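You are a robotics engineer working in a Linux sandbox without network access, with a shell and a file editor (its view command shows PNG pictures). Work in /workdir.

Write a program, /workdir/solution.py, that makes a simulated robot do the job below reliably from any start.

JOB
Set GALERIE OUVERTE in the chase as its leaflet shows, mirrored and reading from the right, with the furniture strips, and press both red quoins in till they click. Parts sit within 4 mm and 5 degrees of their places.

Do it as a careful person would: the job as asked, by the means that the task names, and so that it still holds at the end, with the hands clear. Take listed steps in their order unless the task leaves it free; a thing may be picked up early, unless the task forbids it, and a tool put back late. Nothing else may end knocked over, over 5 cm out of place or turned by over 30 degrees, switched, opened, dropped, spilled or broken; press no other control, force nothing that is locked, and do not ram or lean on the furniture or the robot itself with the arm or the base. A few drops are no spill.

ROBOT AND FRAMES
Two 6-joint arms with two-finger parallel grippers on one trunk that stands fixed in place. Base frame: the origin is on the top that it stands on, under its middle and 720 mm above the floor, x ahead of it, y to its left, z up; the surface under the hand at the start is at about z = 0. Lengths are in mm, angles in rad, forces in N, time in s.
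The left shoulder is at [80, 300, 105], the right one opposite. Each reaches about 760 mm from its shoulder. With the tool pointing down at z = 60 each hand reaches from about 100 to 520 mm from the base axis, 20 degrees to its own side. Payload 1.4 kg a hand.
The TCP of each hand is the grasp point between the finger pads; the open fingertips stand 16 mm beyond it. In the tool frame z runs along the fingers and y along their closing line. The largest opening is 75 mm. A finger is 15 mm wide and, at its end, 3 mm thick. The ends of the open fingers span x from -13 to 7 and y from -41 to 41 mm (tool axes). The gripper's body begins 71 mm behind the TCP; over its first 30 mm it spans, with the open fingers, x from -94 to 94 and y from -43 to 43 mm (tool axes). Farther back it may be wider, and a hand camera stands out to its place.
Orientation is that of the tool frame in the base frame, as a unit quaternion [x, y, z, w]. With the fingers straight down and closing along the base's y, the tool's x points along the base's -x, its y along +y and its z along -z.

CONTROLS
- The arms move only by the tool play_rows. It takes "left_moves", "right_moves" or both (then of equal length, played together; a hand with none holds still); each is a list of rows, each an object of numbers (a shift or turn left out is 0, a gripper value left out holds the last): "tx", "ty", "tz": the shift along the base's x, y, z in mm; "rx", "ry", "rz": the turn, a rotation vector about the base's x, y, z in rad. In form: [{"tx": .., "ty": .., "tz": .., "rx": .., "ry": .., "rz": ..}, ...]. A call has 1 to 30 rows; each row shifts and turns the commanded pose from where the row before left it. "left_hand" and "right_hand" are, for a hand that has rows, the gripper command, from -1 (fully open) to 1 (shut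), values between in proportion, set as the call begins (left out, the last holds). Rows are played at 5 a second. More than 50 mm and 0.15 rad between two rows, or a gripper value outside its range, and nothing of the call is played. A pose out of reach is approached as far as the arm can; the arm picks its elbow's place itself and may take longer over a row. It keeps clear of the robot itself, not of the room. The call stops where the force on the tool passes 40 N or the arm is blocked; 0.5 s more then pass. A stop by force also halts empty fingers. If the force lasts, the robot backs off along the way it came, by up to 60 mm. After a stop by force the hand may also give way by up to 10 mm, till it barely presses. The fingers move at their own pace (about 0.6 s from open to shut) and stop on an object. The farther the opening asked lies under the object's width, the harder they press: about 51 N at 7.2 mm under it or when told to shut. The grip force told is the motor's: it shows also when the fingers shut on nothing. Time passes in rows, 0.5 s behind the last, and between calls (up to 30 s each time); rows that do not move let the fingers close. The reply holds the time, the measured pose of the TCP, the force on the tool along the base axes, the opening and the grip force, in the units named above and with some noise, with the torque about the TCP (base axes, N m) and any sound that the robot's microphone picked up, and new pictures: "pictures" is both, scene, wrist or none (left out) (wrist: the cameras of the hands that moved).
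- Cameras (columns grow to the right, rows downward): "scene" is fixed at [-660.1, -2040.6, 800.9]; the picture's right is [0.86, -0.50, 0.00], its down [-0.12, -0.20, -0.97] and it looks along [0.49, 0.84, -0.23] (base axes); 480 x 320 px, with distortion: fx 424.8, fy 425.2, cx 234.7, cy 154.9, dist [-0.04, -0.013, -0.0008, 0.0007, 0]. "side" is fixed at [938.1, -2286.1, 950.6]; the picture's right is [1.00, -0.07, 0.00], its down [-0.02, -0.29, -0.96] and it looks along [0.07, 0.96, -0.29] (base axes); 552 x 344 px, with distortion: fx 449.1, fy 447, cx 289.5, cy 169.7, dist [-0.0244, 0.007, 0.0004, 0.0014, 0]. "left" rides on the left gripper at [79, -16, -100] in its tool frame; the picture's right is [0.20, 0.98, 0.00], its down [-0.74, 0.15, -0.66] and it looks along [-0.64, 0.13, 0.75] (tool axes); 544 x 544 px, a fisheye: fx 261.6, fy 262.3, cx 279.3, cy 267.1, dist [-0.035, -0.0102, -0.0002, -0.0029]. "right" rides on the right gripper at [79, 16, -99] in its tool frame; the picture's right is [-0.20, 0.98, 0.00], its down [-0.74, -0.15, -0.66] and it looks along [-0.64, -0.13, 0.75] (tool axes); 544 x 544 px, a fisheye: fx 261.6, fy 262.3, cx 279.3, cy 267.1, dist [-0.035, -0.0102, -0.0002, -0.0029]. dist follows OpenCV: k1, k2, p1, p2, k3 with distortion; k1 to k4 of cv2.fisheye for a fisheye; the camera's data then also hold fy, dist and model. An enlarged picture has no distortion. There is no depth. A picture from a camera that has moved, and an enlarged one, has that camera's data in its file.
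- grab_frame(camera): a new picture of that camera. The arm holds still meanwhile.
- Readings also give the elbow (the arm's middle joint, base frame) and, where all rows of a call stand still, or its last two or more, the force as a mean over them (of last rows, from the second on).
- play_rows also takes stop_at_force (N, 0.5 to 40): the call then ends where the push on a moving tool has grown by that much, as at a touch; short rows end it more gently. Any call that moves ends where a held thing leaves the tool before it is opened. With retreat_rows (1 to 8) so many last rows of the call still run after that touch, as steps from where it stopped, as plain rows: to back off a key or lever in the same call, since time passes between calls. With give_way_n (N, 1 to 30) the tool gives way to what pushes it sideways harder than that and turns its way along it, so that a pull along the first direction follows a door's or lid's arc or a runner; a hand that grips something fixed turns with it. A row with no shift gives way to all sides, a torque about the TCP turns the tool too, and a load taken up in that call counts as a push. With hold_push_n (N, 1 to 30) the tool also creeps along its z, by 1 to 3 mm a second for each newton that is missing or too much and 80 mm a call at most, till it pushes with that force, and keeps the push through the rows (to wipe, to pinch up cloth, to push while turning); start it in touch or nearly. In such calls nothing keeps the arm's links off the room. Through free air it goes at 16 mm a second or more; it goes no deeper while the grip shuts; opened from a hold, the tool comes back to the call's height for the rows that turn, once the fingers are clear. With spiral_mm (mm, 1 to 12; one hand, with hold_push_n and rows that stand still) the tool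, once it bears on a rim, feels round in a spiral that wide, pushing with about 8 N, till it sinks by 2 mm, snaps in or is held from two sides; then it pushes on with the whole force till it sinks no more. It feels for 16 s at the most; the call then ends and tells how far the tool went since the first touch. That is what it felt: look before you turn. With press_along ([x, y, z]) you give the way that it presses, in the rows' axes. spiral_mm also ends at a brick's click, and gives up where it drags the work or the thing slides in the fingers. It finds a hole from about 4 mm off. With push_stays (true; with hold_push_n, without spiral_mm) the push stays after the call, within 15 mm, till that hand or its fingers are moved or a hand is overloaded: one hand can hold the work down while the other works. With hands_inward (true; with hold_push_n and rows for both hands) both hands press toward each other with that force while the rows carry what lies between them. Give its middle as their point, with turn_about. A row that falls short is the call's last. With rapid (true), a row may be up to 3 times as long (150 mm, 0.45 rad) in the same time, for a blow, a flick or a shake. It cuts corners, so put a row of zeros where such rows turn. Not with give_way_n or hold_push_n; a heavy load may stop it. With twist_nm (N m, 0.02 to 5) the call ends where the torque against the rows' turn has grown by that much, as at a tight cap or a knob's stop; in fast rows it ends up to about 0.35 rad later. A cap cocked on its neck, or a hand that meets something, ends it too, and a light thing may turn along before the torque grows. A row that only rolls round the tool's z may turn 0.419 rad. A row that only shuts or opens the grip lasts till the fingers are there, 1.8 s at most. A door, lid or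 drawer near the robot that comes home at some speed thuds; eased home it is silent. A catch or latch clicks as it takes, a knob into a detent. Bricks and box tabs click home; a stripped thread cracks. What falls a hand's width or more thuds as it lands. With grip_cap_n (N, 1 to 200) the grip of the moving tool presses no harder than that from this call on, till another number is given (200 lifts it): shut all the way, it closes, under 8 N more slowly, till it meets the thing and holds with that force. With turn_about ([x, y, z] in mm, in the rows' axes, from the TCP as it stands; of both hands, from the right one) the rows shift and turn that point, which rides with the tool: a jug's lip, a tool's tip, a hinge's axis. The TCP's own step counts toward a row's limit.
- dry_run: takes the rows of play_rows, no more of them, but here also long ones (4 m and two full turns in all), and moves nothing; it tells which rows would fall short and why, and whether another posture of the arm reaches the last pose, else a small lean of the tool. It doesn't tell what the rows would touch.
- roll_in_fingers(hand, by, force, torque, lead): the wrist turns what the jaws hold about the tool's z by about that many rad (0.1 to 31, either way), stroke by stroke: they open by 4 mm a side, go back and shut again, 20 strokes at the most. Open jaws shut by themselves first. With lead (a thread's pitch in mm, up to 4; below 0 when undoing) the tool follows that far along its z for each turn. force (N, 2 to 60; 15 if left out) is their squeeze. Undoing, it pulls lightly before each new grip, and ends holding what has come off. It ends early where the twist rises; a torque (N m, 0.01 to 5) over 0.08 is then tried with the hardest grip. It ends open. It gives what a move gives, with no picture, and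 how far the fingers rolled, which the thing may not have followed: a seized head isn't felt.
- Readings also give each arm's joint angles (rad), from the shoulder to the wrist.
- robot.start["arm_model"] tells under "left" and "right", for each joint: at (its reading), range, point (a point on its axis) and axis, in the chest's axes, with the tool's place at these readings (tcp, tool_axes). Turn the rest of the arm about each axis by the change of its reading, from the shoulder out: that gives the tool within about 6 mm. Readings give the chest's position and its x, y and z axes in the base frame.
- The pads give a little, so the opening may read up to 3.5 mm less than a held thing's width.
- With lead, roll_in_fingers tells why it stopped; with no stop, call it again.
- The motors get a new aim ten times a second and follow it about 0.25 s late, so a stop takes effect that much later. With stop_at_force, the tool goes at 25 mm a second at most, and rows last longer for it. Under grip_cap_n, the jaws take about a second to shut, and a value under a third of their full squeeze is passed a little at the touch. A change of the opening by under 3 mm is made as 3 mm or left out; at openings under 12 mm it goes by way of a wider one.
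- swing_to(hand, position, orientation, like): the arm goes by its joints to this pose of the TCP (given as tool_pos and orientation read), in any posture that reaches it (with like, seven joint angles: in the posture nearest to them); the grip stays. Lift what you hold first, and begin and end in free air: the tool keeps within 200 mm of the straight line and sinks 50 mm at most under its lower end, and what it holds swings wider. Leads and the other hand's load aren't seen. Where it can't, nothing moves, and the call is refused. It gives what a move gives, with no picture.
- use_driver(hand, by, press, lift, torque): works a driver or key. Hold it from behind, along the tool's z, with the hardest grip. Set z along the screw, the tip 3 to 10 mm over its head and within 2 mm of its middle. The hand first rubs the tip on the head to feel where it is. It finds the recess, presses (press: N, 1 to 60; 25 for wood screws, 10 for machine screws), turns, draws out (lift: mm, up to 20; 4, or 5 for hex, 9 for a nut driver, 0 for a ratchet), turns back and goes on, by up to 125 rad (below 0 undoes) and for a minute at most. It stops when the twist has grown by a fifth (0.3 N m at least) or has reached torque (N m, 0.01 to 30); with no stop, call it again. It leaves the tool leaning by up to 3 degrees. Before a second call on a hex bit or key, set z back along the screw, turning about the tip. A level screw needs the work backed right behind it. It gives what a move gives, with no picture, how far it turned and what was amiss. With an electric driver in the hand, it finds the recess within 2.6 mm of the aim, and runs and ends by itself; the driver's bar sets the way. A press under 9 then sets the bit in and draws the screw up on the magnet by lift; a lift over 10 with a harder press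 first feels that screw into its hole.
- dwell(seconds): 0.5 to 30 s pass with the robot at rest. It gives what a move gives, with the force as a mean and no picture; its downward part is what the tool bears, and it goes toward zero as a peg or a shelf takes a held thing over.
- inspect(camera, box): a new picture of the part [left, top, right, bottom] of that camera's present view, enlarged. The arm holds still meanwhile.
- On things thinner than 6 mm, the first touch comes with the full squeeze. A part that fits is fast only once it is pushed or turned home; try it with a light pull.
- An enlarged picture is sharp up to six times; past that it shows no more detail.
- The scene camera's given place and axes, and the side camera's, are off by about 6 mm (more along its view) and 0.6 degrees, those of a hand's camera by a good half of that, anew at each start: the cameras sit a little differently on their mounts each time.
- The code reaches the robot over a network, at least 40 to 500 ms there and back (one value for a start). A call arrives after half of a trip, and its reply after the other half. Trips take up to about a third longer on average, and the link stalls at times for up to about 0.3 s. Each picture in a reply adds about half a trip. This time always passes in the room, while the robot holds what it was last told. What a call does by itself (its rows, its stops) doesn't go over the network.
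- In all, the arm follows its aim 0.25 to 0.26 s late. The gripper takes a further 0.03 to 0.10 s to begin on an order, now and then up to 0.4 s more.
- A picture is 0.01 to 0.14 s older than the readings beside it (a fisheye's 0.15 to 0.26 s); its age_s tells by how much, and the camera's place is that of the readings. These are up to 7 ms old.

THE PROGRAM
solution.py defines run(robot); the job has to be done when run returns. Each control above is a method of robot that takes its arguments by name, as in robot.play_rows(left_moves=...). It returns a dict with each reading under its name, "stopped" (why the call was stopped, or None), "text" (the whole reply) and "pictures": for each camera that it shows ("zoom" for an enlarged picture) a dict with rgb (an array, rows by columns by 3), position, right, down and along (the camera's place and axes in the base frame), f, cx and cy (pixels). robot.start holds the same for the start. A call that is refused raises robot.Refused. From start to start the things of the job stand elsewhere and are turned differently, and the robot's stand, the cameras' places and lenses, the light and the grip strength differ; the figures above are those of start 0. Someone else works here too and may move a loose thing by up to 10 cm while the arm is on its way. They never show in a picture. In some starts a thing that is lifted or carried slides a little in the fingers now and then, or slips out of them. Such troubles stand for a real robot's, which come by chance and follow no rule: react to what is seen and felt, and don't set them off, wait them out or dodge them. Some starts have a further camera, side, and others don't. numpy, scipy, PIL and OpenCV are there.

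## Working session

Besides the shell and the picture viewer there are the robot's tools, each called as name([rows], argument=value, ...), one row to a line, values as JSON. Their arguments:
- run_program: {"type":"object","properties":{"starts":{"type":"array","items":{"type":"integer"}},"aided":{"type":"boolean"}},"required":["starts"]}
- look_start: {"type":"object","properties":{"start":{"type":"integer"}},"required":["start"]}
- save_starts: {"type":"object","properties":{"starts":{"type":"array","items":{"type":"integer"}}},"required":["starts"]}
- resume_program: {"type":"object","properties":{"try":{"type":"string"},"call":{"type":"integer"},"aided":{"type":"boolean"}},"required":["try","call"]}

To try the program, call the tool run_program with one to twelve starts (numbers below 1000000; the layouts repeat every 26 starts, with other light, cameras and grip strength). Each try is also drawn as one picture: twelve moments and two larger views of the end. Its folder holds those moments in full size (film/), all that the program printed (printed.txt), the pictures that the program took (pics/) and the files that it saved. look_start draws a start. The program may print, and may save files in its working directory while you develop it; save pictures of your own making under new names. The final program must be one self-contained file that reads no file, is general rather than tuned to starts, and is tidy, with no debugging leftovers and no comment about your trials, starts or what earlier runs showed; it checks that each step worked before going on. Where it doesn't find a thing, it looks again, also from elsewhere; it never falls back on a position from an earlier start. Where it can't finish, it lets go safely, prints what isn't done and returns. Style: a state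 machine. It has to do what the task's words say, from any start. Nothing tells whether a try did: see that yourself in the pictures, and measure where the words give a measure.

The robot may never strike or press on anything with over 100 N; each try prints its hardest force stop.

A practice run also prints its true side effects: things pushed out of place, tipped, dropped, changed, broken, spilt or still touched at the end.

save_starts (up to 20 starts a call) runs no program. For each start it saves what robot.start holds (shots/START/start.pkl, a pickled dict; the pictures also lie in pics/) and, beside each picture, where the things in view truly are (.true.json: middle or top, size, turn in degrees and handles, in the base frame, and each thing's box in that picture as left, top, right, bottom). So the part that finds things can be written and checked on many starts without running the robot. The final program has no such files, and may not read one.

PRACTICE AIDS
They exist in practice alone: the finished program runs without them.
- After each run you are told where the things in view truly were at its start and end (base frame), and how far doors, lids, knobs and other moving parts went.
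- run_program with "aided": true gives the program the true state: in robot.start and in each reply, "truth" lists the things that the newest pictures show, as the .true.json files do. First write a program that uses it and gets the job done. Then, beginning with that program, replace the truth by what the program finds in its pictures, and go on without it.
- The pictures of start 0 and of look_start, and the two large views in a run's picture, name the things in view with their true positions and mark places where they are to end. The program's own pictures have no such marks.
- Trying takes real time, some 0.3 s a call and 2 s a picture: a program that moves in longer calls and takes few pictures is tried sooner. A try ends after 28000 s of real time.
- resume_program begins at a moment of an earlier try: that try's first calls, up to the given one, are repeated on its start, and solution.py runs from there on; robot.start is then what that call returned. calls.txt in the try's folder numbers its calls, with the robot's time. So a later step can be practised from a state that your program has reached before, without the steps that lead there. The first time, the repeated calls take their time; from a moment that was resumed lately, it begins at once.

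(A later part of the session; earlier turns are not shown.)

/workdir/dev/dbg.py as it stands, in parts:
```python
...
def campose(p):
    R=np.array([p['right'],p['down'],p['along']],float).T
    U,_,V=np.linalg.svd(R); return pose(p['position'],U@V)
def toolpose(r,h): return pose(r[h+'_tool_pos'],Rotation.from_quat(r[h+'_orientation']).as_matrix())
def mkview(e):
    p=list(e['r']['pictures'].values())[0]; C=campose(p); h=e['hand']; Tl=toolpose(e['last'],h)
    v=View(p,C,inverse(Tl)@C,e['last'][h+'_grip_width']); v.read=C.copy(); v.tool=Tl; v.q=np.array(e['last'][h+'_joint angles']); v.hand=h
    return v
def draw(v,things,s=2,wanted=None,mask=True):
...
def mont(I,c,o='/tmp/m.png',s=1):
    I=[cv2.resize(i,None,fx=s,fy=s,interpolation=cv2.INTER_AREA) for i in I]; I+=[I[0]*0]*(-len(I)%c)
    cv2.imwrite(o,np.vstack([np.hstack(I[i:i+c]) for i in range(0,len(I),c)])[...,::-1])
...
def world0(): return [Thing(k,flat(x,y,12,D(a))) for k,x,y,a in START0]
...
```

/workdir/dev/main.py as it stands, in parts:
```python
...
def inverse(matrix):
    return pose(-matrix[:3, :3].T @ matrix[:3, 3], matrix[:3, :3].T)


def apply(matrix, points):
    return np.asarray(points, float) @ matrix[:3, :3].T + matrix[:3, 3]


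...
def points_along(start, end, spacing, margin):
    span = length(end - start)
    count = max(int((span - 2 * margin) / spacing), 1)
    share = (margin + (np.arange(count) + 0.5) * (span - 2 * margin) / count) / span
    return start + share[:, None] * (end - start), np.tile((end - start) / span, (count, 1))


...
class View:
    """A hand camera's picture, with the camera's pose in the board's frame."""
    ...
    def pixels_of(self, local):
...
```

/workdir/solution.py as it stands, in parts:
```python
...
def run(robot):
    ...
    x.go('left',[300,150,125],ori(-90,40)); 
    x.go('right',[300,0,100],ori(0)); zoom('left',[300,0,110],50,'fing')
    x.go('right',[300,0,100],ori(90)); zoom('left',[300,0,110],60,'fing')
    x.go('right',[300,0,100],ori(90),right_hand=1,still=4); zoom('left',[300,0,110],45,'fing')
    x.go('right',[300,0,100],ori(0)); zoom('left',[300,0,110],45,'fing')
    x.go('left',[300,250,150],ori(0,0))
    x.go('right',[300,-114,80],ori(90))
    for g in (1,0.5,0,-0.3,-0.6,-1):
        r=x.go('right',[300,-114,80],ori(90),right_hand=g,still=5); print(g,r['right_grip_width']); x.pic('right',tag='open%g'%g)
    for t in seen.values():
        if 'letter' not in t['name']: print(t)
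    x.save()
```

```bash
cd /workdir/dev; cat > /tmp/f1.py <<'E'
import sys; sys.path.insert(0,'/workdir/dev')
from dbg import *
L=pickle.load(open('/workdir/runs/009_start0/log.pkl','rb'))
print([(i,e['tag'],e.get('hand')) for i,e in enumerate(L) if e['r'].get('pictures')])
ims=[]
for e in L:
    if e['r'].get('pictures') and e['tag'].startswith('open'):
        v=mkview(e); print(e['tag'],e['hand'],e['last'][e['hand']+'_grip_width'],v.lens is None)
        if v.lens is not None:
            ims.append(draw(v,world0(),s=2)[::-1,::-1][380:940,150:950])
mont(ims[:4],2)
E
python3 /tmp/f1.py
```

```text
[(0, 'start', None), (2, 'glyphG_fish', 'right'), (3, 'glyphG', 'right'), (5, 'glyphI_fish', 'right'), (6, 'glyphI', 'right'), (8, 'glyphT_fish', 'right'), (9, 'glyphT', 'right'), (11, 'glyphO_fish', 'right'), (12, 'glyphO', 'right'), (14, 'glyphL_fish', 'right'), (15, 'glyphL', 'right'), (17, 'glyphE_fish', 'right'), (18, 'glyphE', 'right'), (20, 'glyphR_fish', 'right'), (21, 'glyphR', 'right'), (23, 'quoin_fish', 'right'), (24, 'quoin', 'right'), (25, 'quoin_fish', 'right'), (26, 'quoin', 'right'), (28, 'strip_fish', 'right'), (29, 'strip', 'right'), (31, 'strip_fish', 'right'), (32, 'strip', 'right'), (34, 'glyphU_fish', 'left'), (35, 'glyphU', 'left'), (37, 'glyphA_fish', 'left'), (38, 'glyphA', 'left'), (40, 'glyphV_fish', 'left'), (41, 'glyphV', 'left'), (43, 'short_fish', 'left'), (44, 'short', 'left'), (46, 'call', 'left'), (48, 'call', 'left'), (50, 'call', 'left'), (52, 'call', 'left'), (54, 'call', 'left'), (56, 'call', 'left'), (58, 'call', 'left'), (60, 'call', 'left'), (65, 'fing_fish', 'left'), (66, 'fing', 'left'), (68, 'fing_fish', 'left'), (69, 'fing', 'left'), (71, 'fing_fish', 'left'), (72, 'fing', 'left'), (74, 'fing_fish', 'left'), (75, 'fing', 'left'),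 (79, 'open1', 'right'), (81, 'open0.5', 'right'), (83, 'open0', 'right'), (85, 'open-0.3', 'right'), (87, 'open-0.6', 'right'), (89, 'open-1', 'right')]
open1 right 0.0 False
open0.5 right 19.0 False
open0 right 36.9 False
open-0.3 right 49.0 False
open-0.6 right 60.0 False
open-1 right 74.9 False
```

View /tmp/m.png

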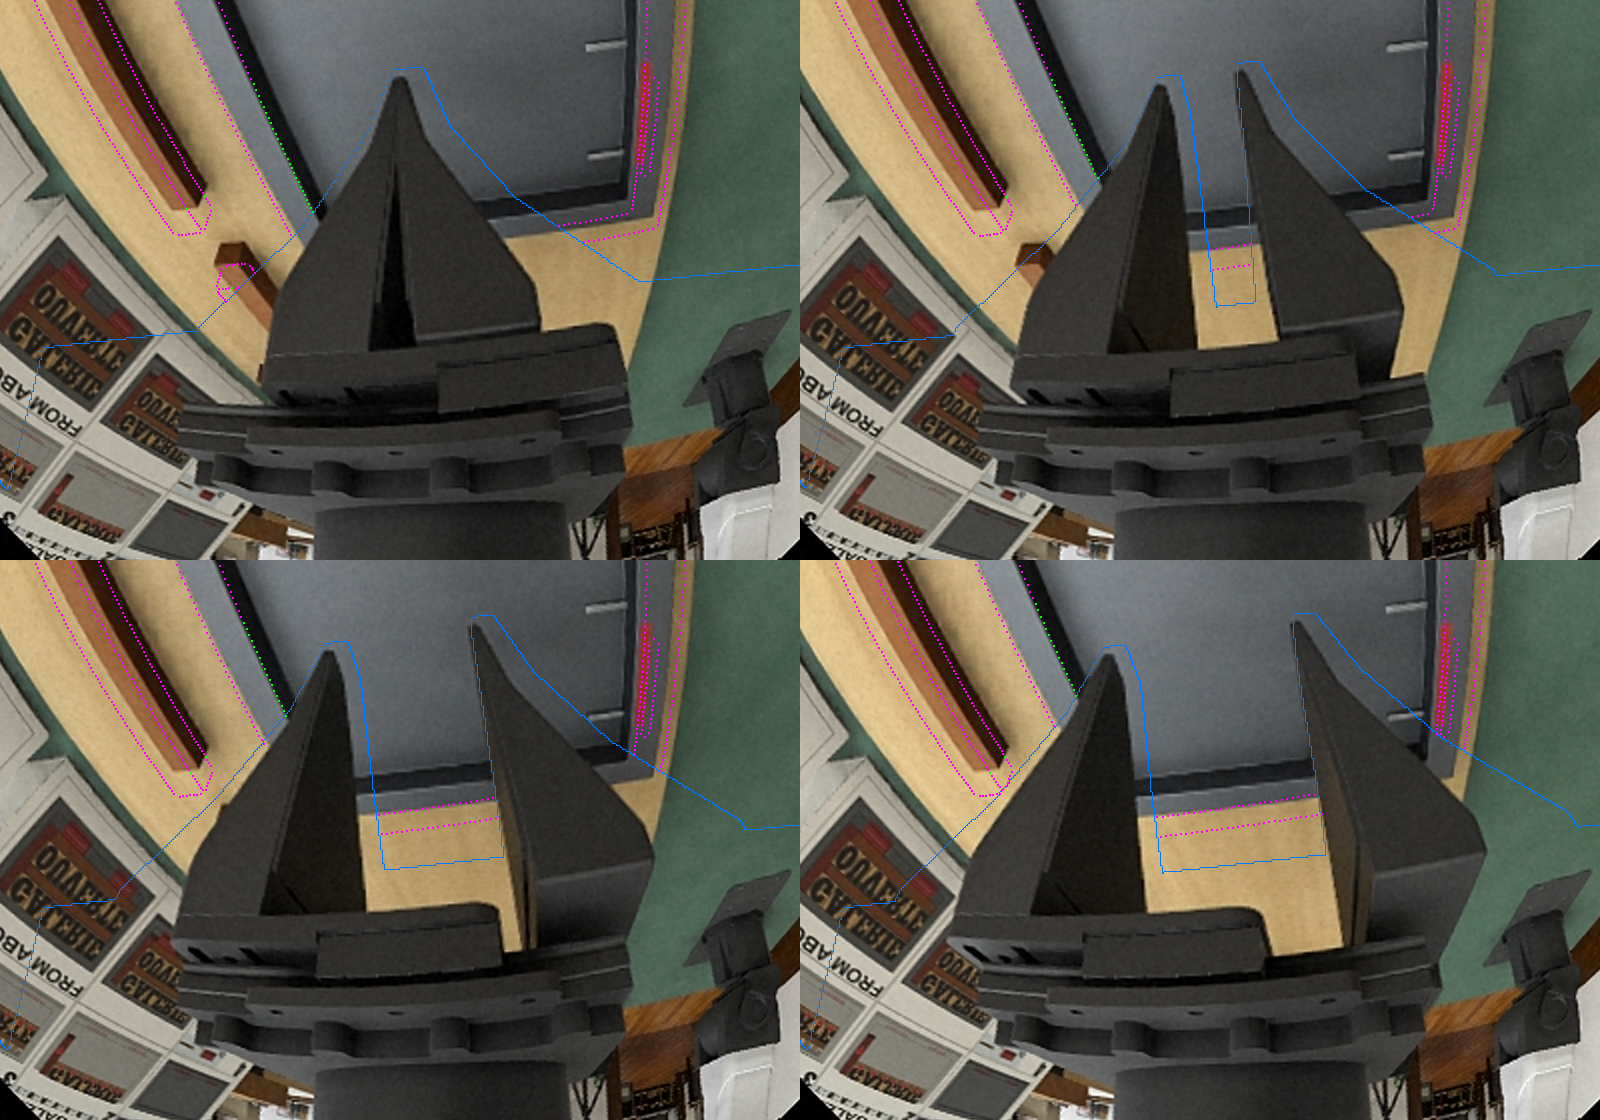

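```bash
cd /workdir/dev; cat > /tmp/f2.py <<'E'
import sys; sys.path.insert(0,'/workdir/dev')
from dbg import *
from scipy.optimize import least_squares
def outline(opening,p):
    # p: back slope, thickness0, thick slope, front x, back x
    pts=[];tan=[];kind=[]
    for side in(-1,1):
        y=opening/2
        for h in np.arange(3,50,2.):
            pts.append((p[4]-p[0]*h,side*y,16-h)); tan.append(np.array((-p[0],0,-1))*side); kind.append(0)
        for h in np.arange(3,22,1.5):
            pts.append((p[3],side*(y+p[1]+p[2]*h),16-h)); tan.append(np.array((0,side*p[2],-1))*-side); kind.append(1)
        for s in (.3,.5,.7):
            pts.append((p[4],side*(y+s*p[1]),16)); tan.append(np.array((0,-1,0))); kind.append(2)
        for x in np.arange(-4,5,2.):
            pts.append((x,side*(y+p[1]),16)); tan.append(np.array((-side,0,0))); kind.append(3)
    return np.array(pts),np.array(tan,float),np.array(kind)
P=np.array([.8,2.2,.22,6.5,-6])
def fitmount(v,mount,opening,P):
    pts,tan,kind=outline(opening,P); Mi=inverse(mount)
    loc=apply(Mi,pts); px=v.pixels_of(loc); t=v.pixels_of(apply(Mi,pts+.3*tan))-px; n=t[:,::-1]*(1,-1); n/=np.linalg.norm(n,axis=1)[:,None]
    g=np.log(cv2.GaussianBlur(v.rgb,(0,0),.6).max(2)+10)
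    best=np.zeros(3)
    for span,step in ((8,1),(1,.2)):
        a=np.arange(-span,span+.01,step); G=best+np.stack(np.meshgrid(a,a,a*1.5),-1).reshape(-1,3)
        u=v.pixels_of((loc[None]+G[:,None]).reshape(-1,3)).reshape(len(G),-1,2).astype(np.float32)
        f=lambda s:cv2.remap(g,*np.moveaxis((u+s*n).astype(np.float32),-1,0),cv2.INTER_LINEAR)
        w=np.where(kind==2,3,1)
        sc=(np.minimum(f(1)-f(-1),.9)*w).sum(1)/w.sum(); best=G[sc.argmax()]
    u=v.pixels_of(loc+best); o=np.arange(-3,3.01,.25)
    prof=cv2.remap(v.rgb.sum(2),*np.moveaxis((u[:,None]+o[None,:,None]*n[:,None]).astype(np.float32),-1,0),cv2.INTER_LINEAR)
    lo,hi=prof[:,:3].mean(1),prof[:,-3:].mean(1); fr=np.clip((prof-lo[:,None])/(hi-lo+1e-6)[:,None],0,1); res=3-fr.mean(1)*6
    res[hi-lo<120]=np.nan
    return best,sc.max(),u,n,res,kind
R=[];ims=[];B={'left':[],'right':[]}
for s in range(28):
    d=pickle.load(open('/workdir/shots/%d/start.pkl'%s,'rb'))
    for h in('left','right'):
        p=d['pictures'][h];C=campose(p);mount=inverse(toolpose(d,h))@C
        v=View(p,C,mount,d[h+'_grip_width'])
        b,sc,u,n,res,kind=fitmount(v,mount,d[h+'_grip_width'],P); B[h].append(mount[:3,:3]@b); R.append(res)
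        if s<6: print(s,h,b,'%.2f'%sc,mount[:3,3])
        if s<3:
            im=cv2.resize(p['rgb'],None,fx=4,fy=4,interpolation=cv2.INTER_CUBIC).copy()
            for q,m in zip(u,n): cv2.line(im,tuple(np.round((q+.5)*4).astype(int).tolist()),tuple(np.round((q+m+.5)*4).astype(int).tolist()),(255,0,255),1)
            ims.append(im[800:1300,650:1550])
for h in B: print(h,np.mean(B[h],0),np.std(B[h],0))
R=np.array(R)
for k in range(4): print(k,np.nanmedian(R[0::2][:,kind==k],0),np.nanmedian(R[1::2][:,kind==k],0))
mont(ims,2)
E
python3 /tmp/f2.py
```

```text
0 left [  6.4   8.  -13.5] 0.09 [ 79.41 -15.5  -99.91]
0 right [ 0.2 -4.8  2.4] 0.13 [ 77.34  16.61 -99.54]
1 left [ 2.8 -4.6  5.4] 0.03 [ 79.64 -16.25 -99.68]
1 right [-7.4 -2.2 -1.5] 0.07 [ 77.92  17.1  -99.41]
2 left [1.8 0.8 3.9] 0.11 [ 78.21 -16.   -99.92]
2 right [ 6.   3.4 -0.9] 0.07 [ 78.12  15.6  -99.56]
3 left [1.  1.4 8.1] 0.04 [ 79.63 -16.14 -99.63]
3 right [-4.  -0.4 10.8] 0.12 [ 79.43  17.6  -99.51]
4 left [5.8 6.2 6.6] 0.07 [ 79.64 -16.55 -99.65]
4 right [-0.   7.  12.3] 0.08 [ 79.61  17.1  -99.14]
5 left [4.6 1.6 7.2] 0.08 [ 78.64 -15.85 -99.48]
5 right [6.6 6.8 4.2] 0.07 [ 78.3   16.08 -99.27]
left [-1.92  3.87 -2.17] [5.56 4.21 7.52]
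right [-0.58 -2.14  0.7 ] [6.58 5.44 7.74]
0 [-0.26   nan  0.35   nan   nan   nan   nan -0.93 -0.87 -0.82 -0.54 -0.79 -0.26 -0.13 -0.1   0.08  0.29  0.37  0.45  0.6   0.58  0.75  0.84  0.42   nan   nan   nan   nan   nan   nan   nan   nan   nan
   nan   nan   nan   nan   nan   nan   nan   nan -1.2  -0.5   0.42   nan   nan   nan   nan] [-0.73  0.05  0.65  1.31   nan   nan   nan -1.22  0.47 -0.52 -0.35 -0.51 -0.89 -0.38  0.71  0.27  0.47  0.12  0.25  0.47  0.86  0.77  1.18 -0.1  -1.04  0.88  0.44  0.53  1.7    nan   nan   nan   nan
   nan   nan   nan  0.06  0.82   nan   nan  0.15  0.44  0.9   1.22 -0.39 -0.51  1.71 -0.59]
1 [-0.6  -0.26  0.    0.86  1.09 -1.03 -0.22  0.54  1.11  0.79  0.68  1.41   nan -0.3   0.74   nan -1.61 -0.26  0.89   nan   nan   nan   nan   nan   nan   nan] [ 0.56 -0.52 -0.79  1.05  0.11 -0.   -0.17  0.97 -0.43 -0.38  0.27  0.14  0.19 -0.61 -0.42 -0.22  0.64  0.69  1.24  0.98 -0.79 -0.31  0.91  1.07  1.33  0.83]
2 [0.27 0.34 0.33  nan  nan  nan] [0.15 0.29 0.39 0.22 0.24 0.26]
3 [  nan   nan   nan   nan   nan -0.05 -0.34 -0.91  0.19 -0.27] [ 0.79  0.56 -0.01 -0.08  0.37  1.13  0.37 -0.28  0.63 -0.87]/tmp/f2.py:49: RuntimeWarning: All-NaN slice encountered
  for k in range(4): print(k,np.nanmedian(R[0::2][:,kind==k],0),np.nanmedian(R[1::2][:,kind==k],0))
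```

View /tmp/m.png

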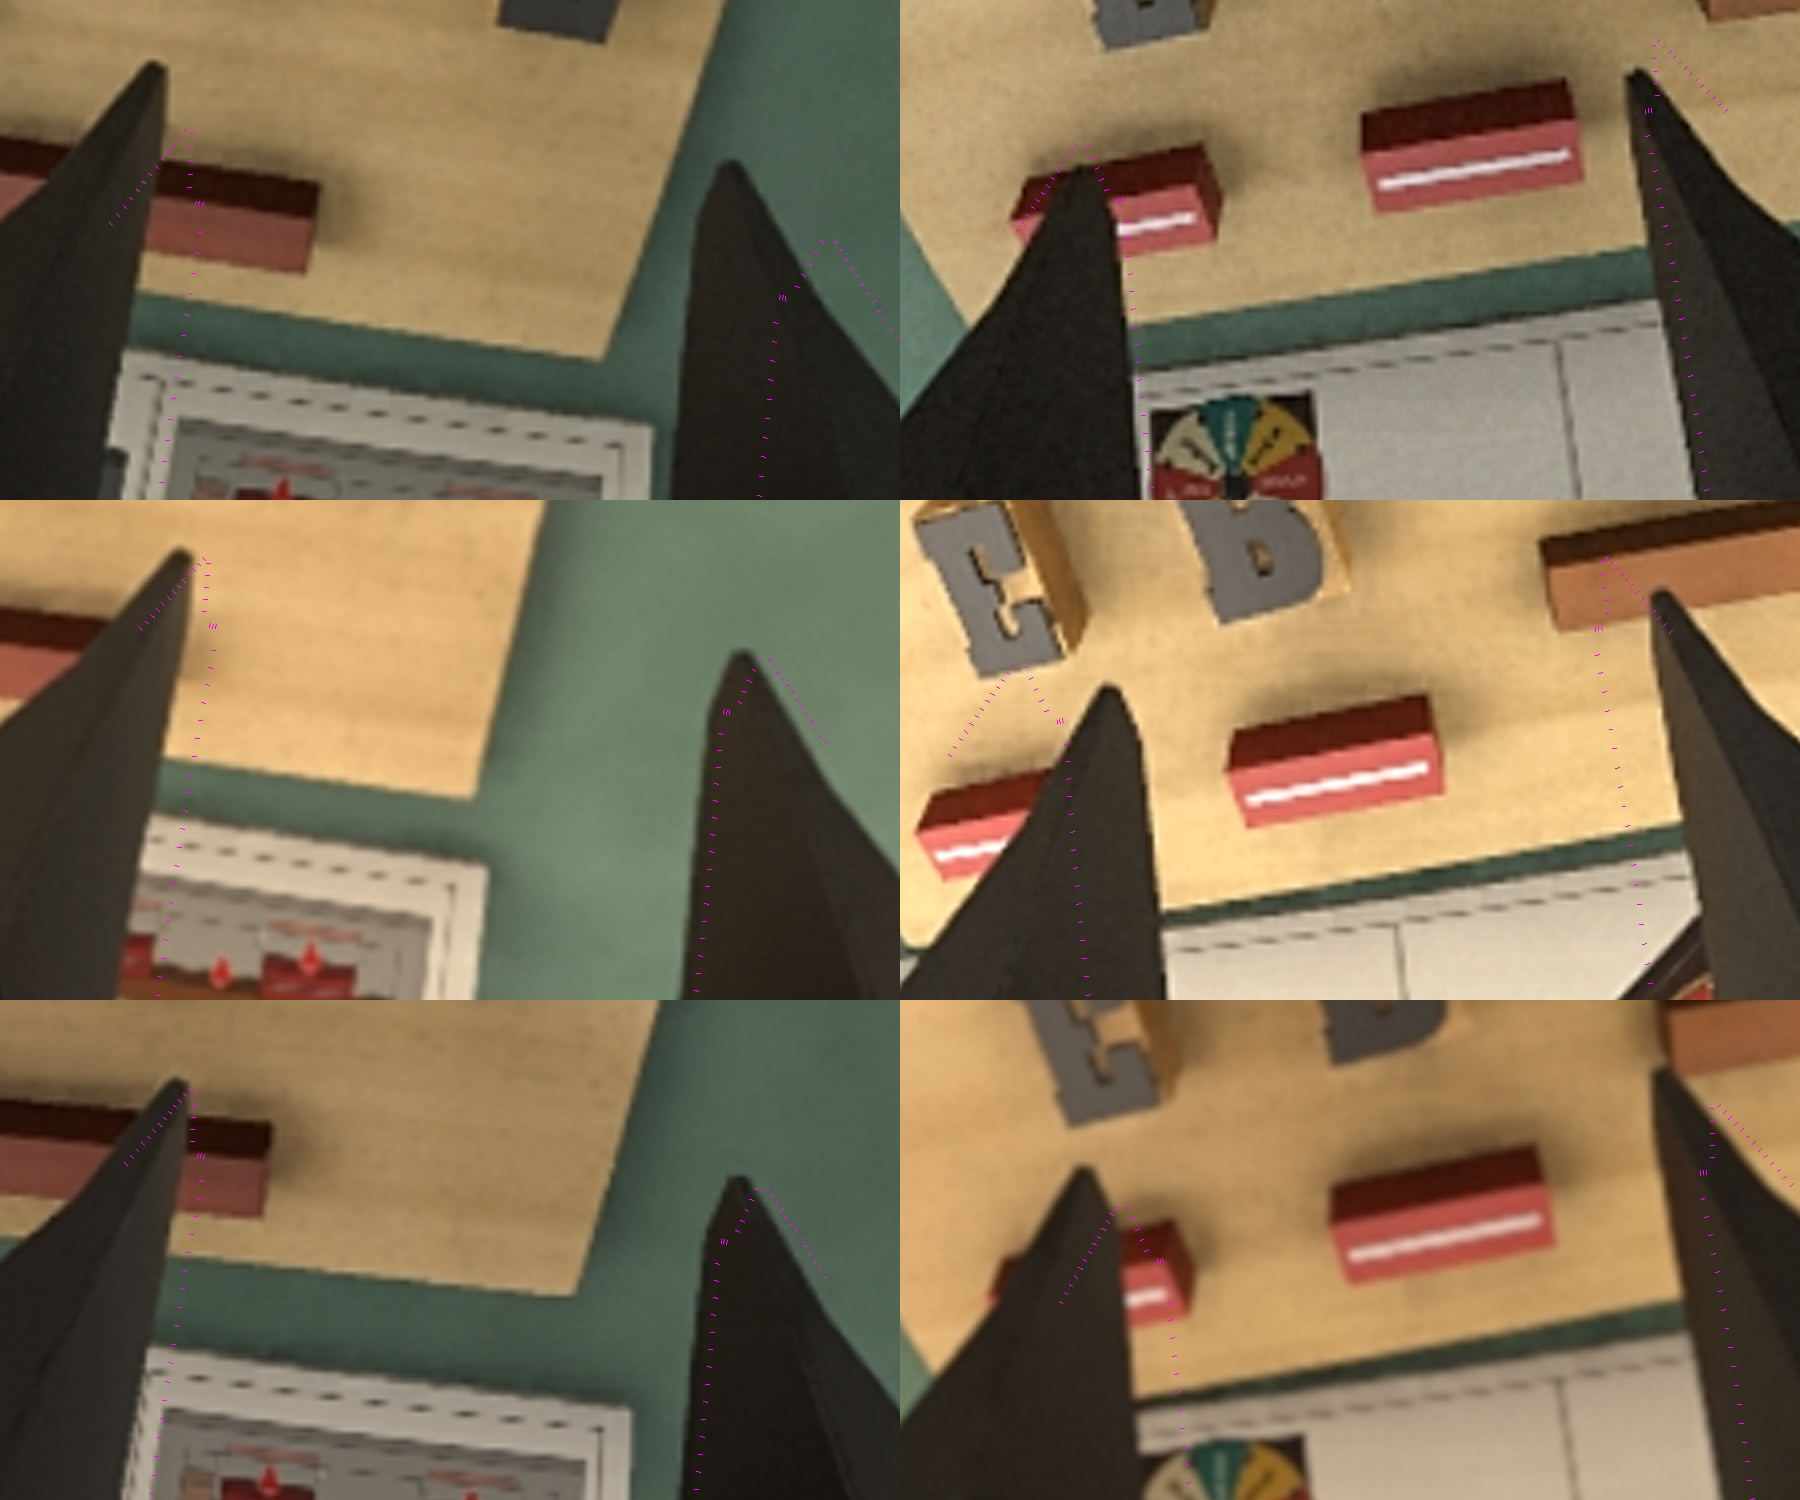

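```bash
cd /workdir/dev; python3 - <<'E'
s=open('/tmp/f2.py').read()
a=s.index('def outline'); b=s.index('P=np.array')
s=s[:a]+'''def outline(opening,p):
    pts=[];tan=[];kind=[]
    for side in(-1,1):
        y=opening/2
        ring=np.array([(p[4]-p[0]*48,y,-32),(p[4],y,16),(p[3],y,16),(p[3],y+p[1],16),(p[3],y+p[1]+p[2]*24,-8)])*(1,side,1)
        for k,(a,b) in enumerate(zip(ring,ring[1:])):
            q,t=points_along(a,b,(3,2,.5,1.5)[k],(2,1,.3,1.5)[k]); pts+=list(q); tan+=list(t*side*SG); kind+=[k]*len(q)
    return np.array(pts),np.array(tan,float),np.array(kind)
SG=-1
'''+s[b:]
open('/tmp/f2.py','w').write(s)
E
python3 /tmp/f2.py
```

```text
0 left [ 6.   4.8 -8.7] 0.05 [ 79.41 -15.5  -99.91]
0 right [8.6 3.8 4.8] 0.11 [ 77.34  16.61 -99.54]
1 left [2.8 7.4 9.9] 0.03 [ 79.64 -16.25 -99.68]
1 right [-5.4 -1.8  6.6] 0.14 [ 77.92  17.1  -99.41]
2 left [0.8 8.4 1.2] 0.06 [ 78.21 -16.   -99.92]
2 right [ 5.6 -9.   5.4] 0.11 [ 78.12  15.6  -99.56]
3 left [-0.2 -1.8 11.4] 0.04 [ 79.63 -16.14 -99.63]
3 right [-4.   2.  11.7] 0.15 [ 79.43  17.6  -99.51]
4 left [-3.6  7.  12.3] 0.04 [ 79.64 -16.55 -99.65]
4 right [-3.   6.  -9.9] 0.09 [ 79.61  17.1  -99.14]
5 left [ 6.2  5.4 -2.4] 0.09 [ 78.64 -15.85 -99.48]
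5 right [ 7.6 -3.   0.9] 0.08 [ 78.3   16.08 -99.27]
left [-5.57  3.73  1.3 ] [6.61 4.73 7.06]
right [0.82 0.78 0.56] [6.88 6.83 6.04]
0 [ 0.53  0.57  0.53  0.36  0.28  0.16  0.2   0.03 -0.23 -0.03 -0.64 -0.76 -0.64   nan   nan   nan -1.55   nan   nan  0.45  0.51  0.43  0.42  0.45  0.29 -0.03 -0.08 -0.1    nan -0.14   nan   nan   nan
   nan   nan   nan   nan   nan] [ 0.56  0.73  0.51  0.45  0.09 -0.16  0.82  0.58 -0.56  0.41 -0.31  0.25 -1.66   nan -0.12  1.36   nan   nan   nan  0.08  0.68   nan  1.15   nan   nan   nan   nan  1.04   nan   nan   nan  1.39 -1.96
  0.93 -1.43  1.6   0.33  0.06]
1 [ 1.06 -0.99   nan   nan   nan   nan  0.41 -0.04  0.35  0.54] [ 1.04  0.43  0.68  0.5  -0.59  0.61  0.89  0.08 -0.67 -1.07]
2 [0.28 0.29 0.36  nan  nan  nan] [0.34 0.56 0.56 0.33 0.33 0.36]
3 [-0.64 -0.26  0.47 -0.04  0.38 -0.56 -0.11 -0.22  0.52  0.49  1.02 -0.01  1.01  1.64  0.37  0.61   nan   nan -0.22  0.45   nan -0.74   nan   nan   nan   nan   nan  0.61] [-1.28  0.81  1.36 -0.3  -0.63  0.19  0.2  -1.05 -1.13  0.02  1.09  2.     nan  0.49 -0.86  0.29 -0.77  0.39  0.03 -0.04  0.74  0.63  0.12  0.42  0.79 -0.68 -0.61  0.16]/tmp/f2.py:44: RuntimeWarning: All-NaN slice encountered
  for k in range(4): print(k,np.nanmedian(R[0::2][:,kind==k],0),np.nanmedian(R[1::2][:,kind==k],0))
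```

```bash
cd /workdir/dev; sed -i 's/^SG=-1/SG=1/' /tmp/f2.py; python3 /tmp/f2.py
```

```text
0 left [-2.8 -0.6 -3.6] 0.54 [ 79.41 -15.5  -99.91]
0 right [-1.   1.   2.4] 0.70 [ 77.34  16.61 -99.54]
1 left [-0.8 -2.8 -0.3] 0.52 [ 79.64 -16.25 -99.68]
1 right [3.2 2.8 3.9] 0.69 [ 77.92  17.1  -99.41]
2 left [-1.   1.8  1.2] 0.51 [ 78.21 -16.   -99.92]
2 right [-0.2  1.  -3.3] 0.54 [ 78.12  15.6  -99.56]
3 left [-0.   0.2 -4.8] 0.56 [ 79.63 -16.14 -99.63]
3 right [-2.6  2.6 -5.7] 0.73 [ 79.43  17.6  -99.51]
4 left [-1.6  3.8 -0. ] 0.47 [ 79.64 -16.55 -99.65]
4 right [ 3.   4.  -8.1] 0.58 [ 79.61  17.1  -99.14]
5 left [-2.6 -1.2  0.3] 0.38 [ 78.64 -15.85 -99.48]
5 right [-2.2  5.6 -6.6] 0.52 [ 78.3   16.08 -99.27]
left [-0.18 -0.64 -1.6 ] [2.82 2.3  2.76]
right [-0.97  0.43 -2.44] [2.97 2.85 3.12]
0 [-1.11 -0.54 -0.41 -0.02 -0.3  -0.52 -0.69 -0.8  -0.61 -0.41 -0.24  0.01  0.05  0.4   0.41  0.37  0.36  0.16  0.2  -0.88 -0.7  -0.52 -0.54 -0.38 -0.34 -0.26 -0.19 -0.03  0.04  0.16  0.28  0.34  0.47
  0.47  0.3   0.2   0.01  0.  ] [-0.96 -0.76 -0.81 -0.42 -0.36 -0.11 -0.08 -0.13  0.25  0.16  0.13  0.25  0.34  0.48  0.38  0.33  0.16  0.05  0.05 -1.82 -1.71 -1.59 -1.48 -1.38 -1.25 -1.03 -0.94 -0.67 -0.53 -0.35 -0.07  0.05  0.17
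  0.37  0.27  0.12  0.17  0.06]
1 [0.46 0.53 0.37 0.2  0.39 0.55 0.8  0.77 0.75 0.68] [0.66 0.92 0.82 0.93 0.92 0.48 0.53 0.48 0.41 0.37]
2 [0.36 0.66 0.81 0.31 0.6  0.69] [0.79 0.9  0.93 0.79 1.05 1.05]
3 [ 0.4   0.26  0.13  0.04 -0.07 -0.15 -0.23 -0.26 -0.46 -0.48 -0.42 -0.69 -0.87 -0.76  0.46  0.31  0.29  0.19  0.18  0.06  0.   -0.1  -0.12 -0.25 -0.28 -0.39 -0.45 -0.6 ] [ 0.54  0.47  0.34  0.3   0.25  0.17  0.07  0.01 -0.11 -0.1  -0.22 -0.53 -0.49 -0.65  0.59  0.55  0.43  0.36  0.29  0.19  0.04 -0.05 -0.11 -0.23 -0.46 -0.56 -0.6  -0.77]
```

View /tmp/m.png

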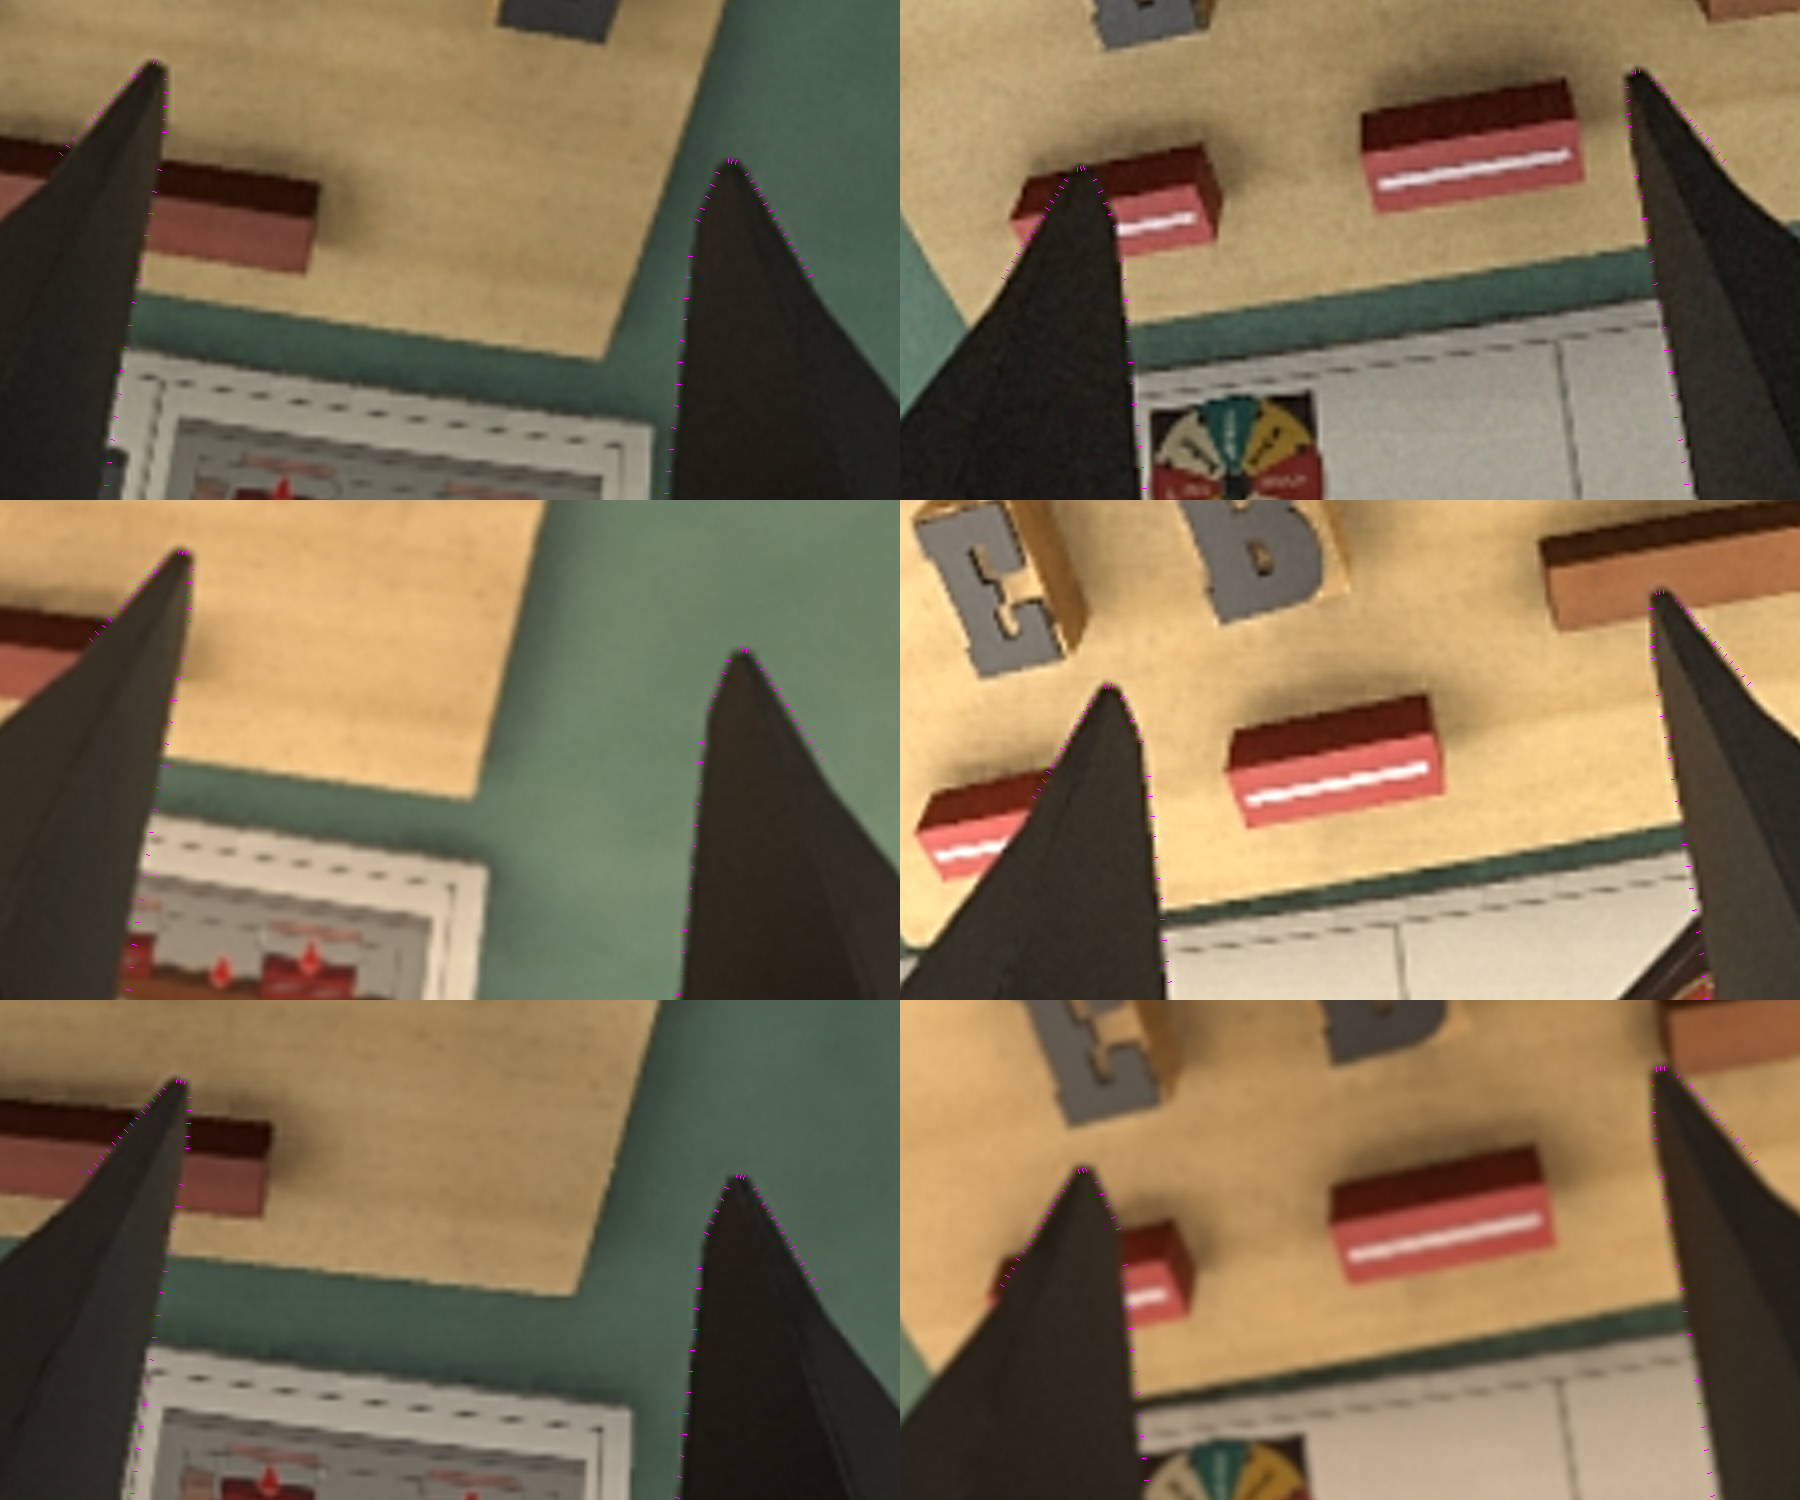

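```bash
cd /workdir/dev; cat > /tmp/f3.py <<'E'
exec(open('/tmp/f2.py').read().split('R=[];ims')[0])
data=[]
for s in range(28):
    d=pickle.load(open('/workdir/shots/%d/start.pkl'%s,'rb'))
    for h in('left','right'):
        p=d['pictures'][h];C=campose(p);mount=inverse(toolpose(d,h))@C
        data.append((View(p,C,mount,75),mount,75.,(s,h)))
L=pickle.load(open('/workdir/runs/009_start0/log.pkl','rb'))
for e in L:
    if e['r'].get('pictures') and e['tag'].startswith('open') and e['tag']!='open1':
        v=mkview(e); data.append((v,inverse(v.tool)@v.read,e['last']['right_grip_width'],(0,'right')))
keys=sorted({d[3] for d in data}); obs=[];T0={}
for v,mount,op,key in data:
    b,sc,u,n,res,kind=fitmount(v,mount,op,P); T0.setdefault(key,b)
    pts,tan,kind=outline(op,P); ok=np.isfinite(res)&(np.abs(res)<2.2)
    obs.append((v,inverse(mount),op,keys.index(key),(u+np.nan_to_num(res)[:,None]*n),n,ok,pts,kind))
def shape(pts,kind,op,p):
    q=pts.copy(); side=np.sign(q[:,1]); h=16-q[:,2]
    q[:,1]+=side*p[0]                       # pad offset
    q[kind==0,0]+=(p[1]+p[2]*h+p[3]*h*h/50)[kind==0]
    q[kind>=2,0]+=p[4]; q[kind==3,1]+=(side*(p[5]+p[6]*h))[kind==3]
    q[:,2]+=p[7]
    return q
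def f(x):
    p=x[:8]; t=x[8:].reshape(-1,3); r=[]
    for v,Mi,op,k,u,n,ok,pts,kind in obs:
        px=v.pixels_of(apply(Mi,shape(pts,kind,op,p))+t[k]); r.append(((px-u)*n).sum(1)[ok]/.5*(3 if op<74 else 1))
    return np.concatenate(r+[t.ravel()/3,p/[1,1,.1,.1,1,1,.1,.7]])
x0=np.r_[np.zeros(8),np.array([T0[k] for k in keys]).ravel()]
r=least_squares(f,x0,loss='soft_l1',max_nfev=12)
print(r.x[:8],np.median(np.abs(r.fun))); t=r.x[8:].reshape(-1,3); print(t[0::2].mean(0),t[1::2].mean(0),t.std(0),t[:2])
E
time python3 /tmp/f3.py
```

```text
[ 0.12  0.07 -0.04  0.12 -0.34  0.3  -0.04  0.21] 0.41467174698651443
[-0.62  0.35 -0.27] [ 0.57  1.45 -0.56] [2.66 2.16 3.52] [[-2.67 -1.33 -2.49]
 [-2.45 -0.29  1.7 ]]
real	0m9.063s
user	0m10.351s
sys	0m0.635s
```

```bash
cd /workdir/dev; cat > /tmp/f4.py <<'E'
exec(open('/tmp/f2.py').read().split('R=[];ims')[0])
L=pickle.load(open('/workdir/runs/009_start0/log.pkl','rb'))
d=L[0]['r']
for dd in (d,pickle.load(open('/workdir/shots/0/start.pkl','rb'))):
  for h in ('left','right'):
    p=dd['pictures'][h];C=campose(p);mount=inverse(toolpose(dd,h))@C
    b=fitmount(View(p,C,mount,75),mount,75,P)[0]
    print(h,mount[:3,3],Rotation.from_matrix(mount[:3,:3]).as_rotvec(degrees=True),b,inverse(mount)[:3,3]+b, dd[h+'_orientation'],dd[h+'_tool_pos'])
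for e in L:
    if e['r'].get('pictures') and 'hand' in e and not e['tag'].startswith('fing'):
        v=mkview(e)
        if v.lens is None: continue
        mount=inverse(v.tool)@v.read; op=e['last'][v.hand+'_grip_width']
        b,sc=fitmount(v,mount,op,P)[:2]
        print(e['tag'],v.hand,op,mount[:3,3],Rotation.from_matrix(mount[:3,:3]).as_rotvec(degrees=True),b,inverse(mount)[:3,3]+b,'%.2f'%sc)
E
python3 /tmp/f4.py
```

```text
left [ 79.41 -15.5  -99.91] [-34.28 -28.    74.68] [-2.8 -0.6 -3.3] [ -3.61  -5.14 125.18] [0.0, 1.0, -0.003, -0.007] [399.3, 296.2, 113.6]
right [ 77.34  16.61 -99.54] [-29.46 -36.25  96.83] [-1.   1.   2.4] [ -1.5   -4.66 129.41] [0.0, 1.0, 0.003, -0.019] [395.8, -296.5, 122.4]
left [ 79.41 -15.5  -99.91] [-34.28 -28.    74.68] [-2.8 -0.6 -3.3] [ -3.61  -5.14 125.18] [0.0, 1.0, -0.003, -0.007] [399.3, 296.2, 113.6]
right [ 77.34  16.61 -99.54] [-29.46 -36.25  96.83] [-1.   1.   2.4] [ -1.5   -4.66 129.41] [0.0, 1.0, 0.003, -0.019] [395.8, -296.5, 122.4]
glyphG_fish right 74.9 [ 78.    16.54 -99.27] [-29.64 -36.32  96.72] [-1.   0.8  2.1] [ -1.52  -4.56 129.31] 0.75
glyphI_fish right 74.9 [ 77.5   16.34 -99.68] [-29.61 -36.19  96.79] [-1.   1.   2.4] [ -1.5   -4.78 129.59] 0.75
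glyphT_fish right 74.9 [ 77.9   16.9  -99.37] [-29.56 -36.3   96.83] [-0.8  0.6  2.1] [ -1.54  -4.68 129.38] 0.76
glyphO_fish right 74.9 [ 77.44  16.54 -99.58] [-29.5  -36.22  96.76] [-1.   1.   2.4] [ -1.55  -4.65 129.5 ] 0.75
glyphL_fish right 74.9 [ 77.87  16.69 -99.54] [-29.58 -36.19  96.77] [-0.8  0.6  2.4] [ -1.54  -4.73 129.76] 0.71
glyphE_fish right 74.9 [ 77.57  16.4  -99.25] [-29.56 -36.21  96.79] [-1.   0.6  3. ] [ -1.47  -4.8  129.91] 0.73
glyphR_fish right 74.9 [ 77.51  16.8  -99.49] [-29.54 -36.27  96.77] [-0.8  0.8  2.7] [ -1.57  -4.83 129.8 ] 0.62
quoin_fish right 74.9 [ 77.47  16.89 -99.37] [-29.57 -36.23  96.78] [-0.6  0.6  2.7] [ -1.54  -4.92 129.7 ] 0.70
quoin_fish right 74.9 [ 77.47  16.89 -99.37] [-29.57 -36.24  96.78] [-0.6  0.6  2.7] [ -1.54  -4.93 129.7 ] 0.70
strip_fish right 74.9 [ 78.2   16.7  -99.43] [-29.55 -36.28  96.8 ] [-1.   0.2  2.4] [ -1.51  -4.91 129.89] 0.71
strip_fish right 74.9 [ 78.56  15.18 -99.26] [-29.51 -36.3   96.86] [-2.6  0.2  1.5] [ -1.43  -4.73 128.9 ] 0.53
glyphU_fish left 74.9 [  78.94  -15.82 -100.01] [-34.34 -27.91  74.65] [-2.8 -0.  -3.6] [ -3.43  -4.88 124.69] 0.66
glyphA_fish left 74.9 [ 79.04 -15.92 -99.97] [-34.4  -27.85  74.68] [-2.8 -0.2 -3.6] [ -3.5   -4.97 124.74] 0.65
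glyphV_fish left 74.9 [ 79.28 -15.66 -99.73] [-34.45 -28.03  74.6 ] [-2.6 -0.2 -3.6] [ -3.42  -5.01 124.66] 0.59
short_fish left 74.9 [ 78.84 -15.61 -99.81] [-34.36 -28.02  74.65] [-2.8  0.2 -3.3] [ -3.45  -4.83 124.75] 0.52
call left 74.9 [ 78.84 -15.51 -99.64] [-34.35 -28.09  74.67] [-2.8 -0.  -3. ] [ -3.43  -4.99 124.9 ] 0.59
call left 74.9 [  79.05  -15.62 -100.03] [-34.43 -28.03  74.65] [-2.8  0.2 -3.6] [ -3.56  -4.95 124.75] 0.67
call left 74.9 [  79.7   -15.58 -100.06] [-34.29 -27.95  74.81] [-2.6 -0.6 -4.2] [ -3.38  -4.94 124.59] 0.57
call left 74.9 [ 79.65 -16.36 -99.85] [-34.42 -27.93  74.68] [-3.2 -0.6 -3.9] [ -3.48  -4.92 124.8 ] 0.58
call left 74.9 [  78.81  -15.27 -100.06] [-34.34 -27.95  74.62] [-2.4  0.2 -3.6] [ -3.49  -4.95 124.58] 0.65
call left 74.9 [  79.13  -15.44 -100.  ] [-34.41 -27.94  74.64] [-2.4  0.2 -3.9] [ -3.49  -4.74 124.46] 0.69
call left 74.9 [ 78.63 -15.64 -99.82] [-34.43 -28.01  74.71] [-2.8  0.4 -3.3] [ -3.44  -4.87 124.62] 0.64
call left 74.9 [  79.63  -16.44 -100.23] [-34.26 -27.93  74.73] [-3.6 -0.8 -4.5] [ -3.58  -5.09 124.49] 0.49
open1 right 0.0 [ 78.46  15.12 -99.48] [-29.59 -36.28  96.83] [-3.2 -1.4 13.5] [ -2.16  -6.63 140.98] 0.22
open0.5 right 19.0 [ 78.22  15.1  -99.6 ] [-29.48 -36.18  96.76] [-2.6  0.2  1.8] [ -1.61  -5.02 129.23] 0.51
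open0 right 36.9 [ 78.42  15.1  -99.6 ] [-29.49 -36.21  96.77] [-2.6  0.2  0.6] [ -1.54  -4.92 128.15] 0.46
open-0.3 right 49.0 [ 78.42  15.1  -99.5 ] [-29.5  -36.21  96.75] [-2.6 -0.   2.1] [ -1.57  -5.06 129.58] 0.44
open-0.6 right 60.0 [ 78.52  15.   -99.49] [-29.5  -36.21  96.74] [-2.6 -0.   1.8] [ -1.46  -5.02 129.33] 0.40
open-1 right 74.9 [ 78.48  15.22 -99.49] [-29.47 -36.26  96.87] [-2.4  1.2 -0. ] [ -1.28  -3.83 127.53] 0.41
```

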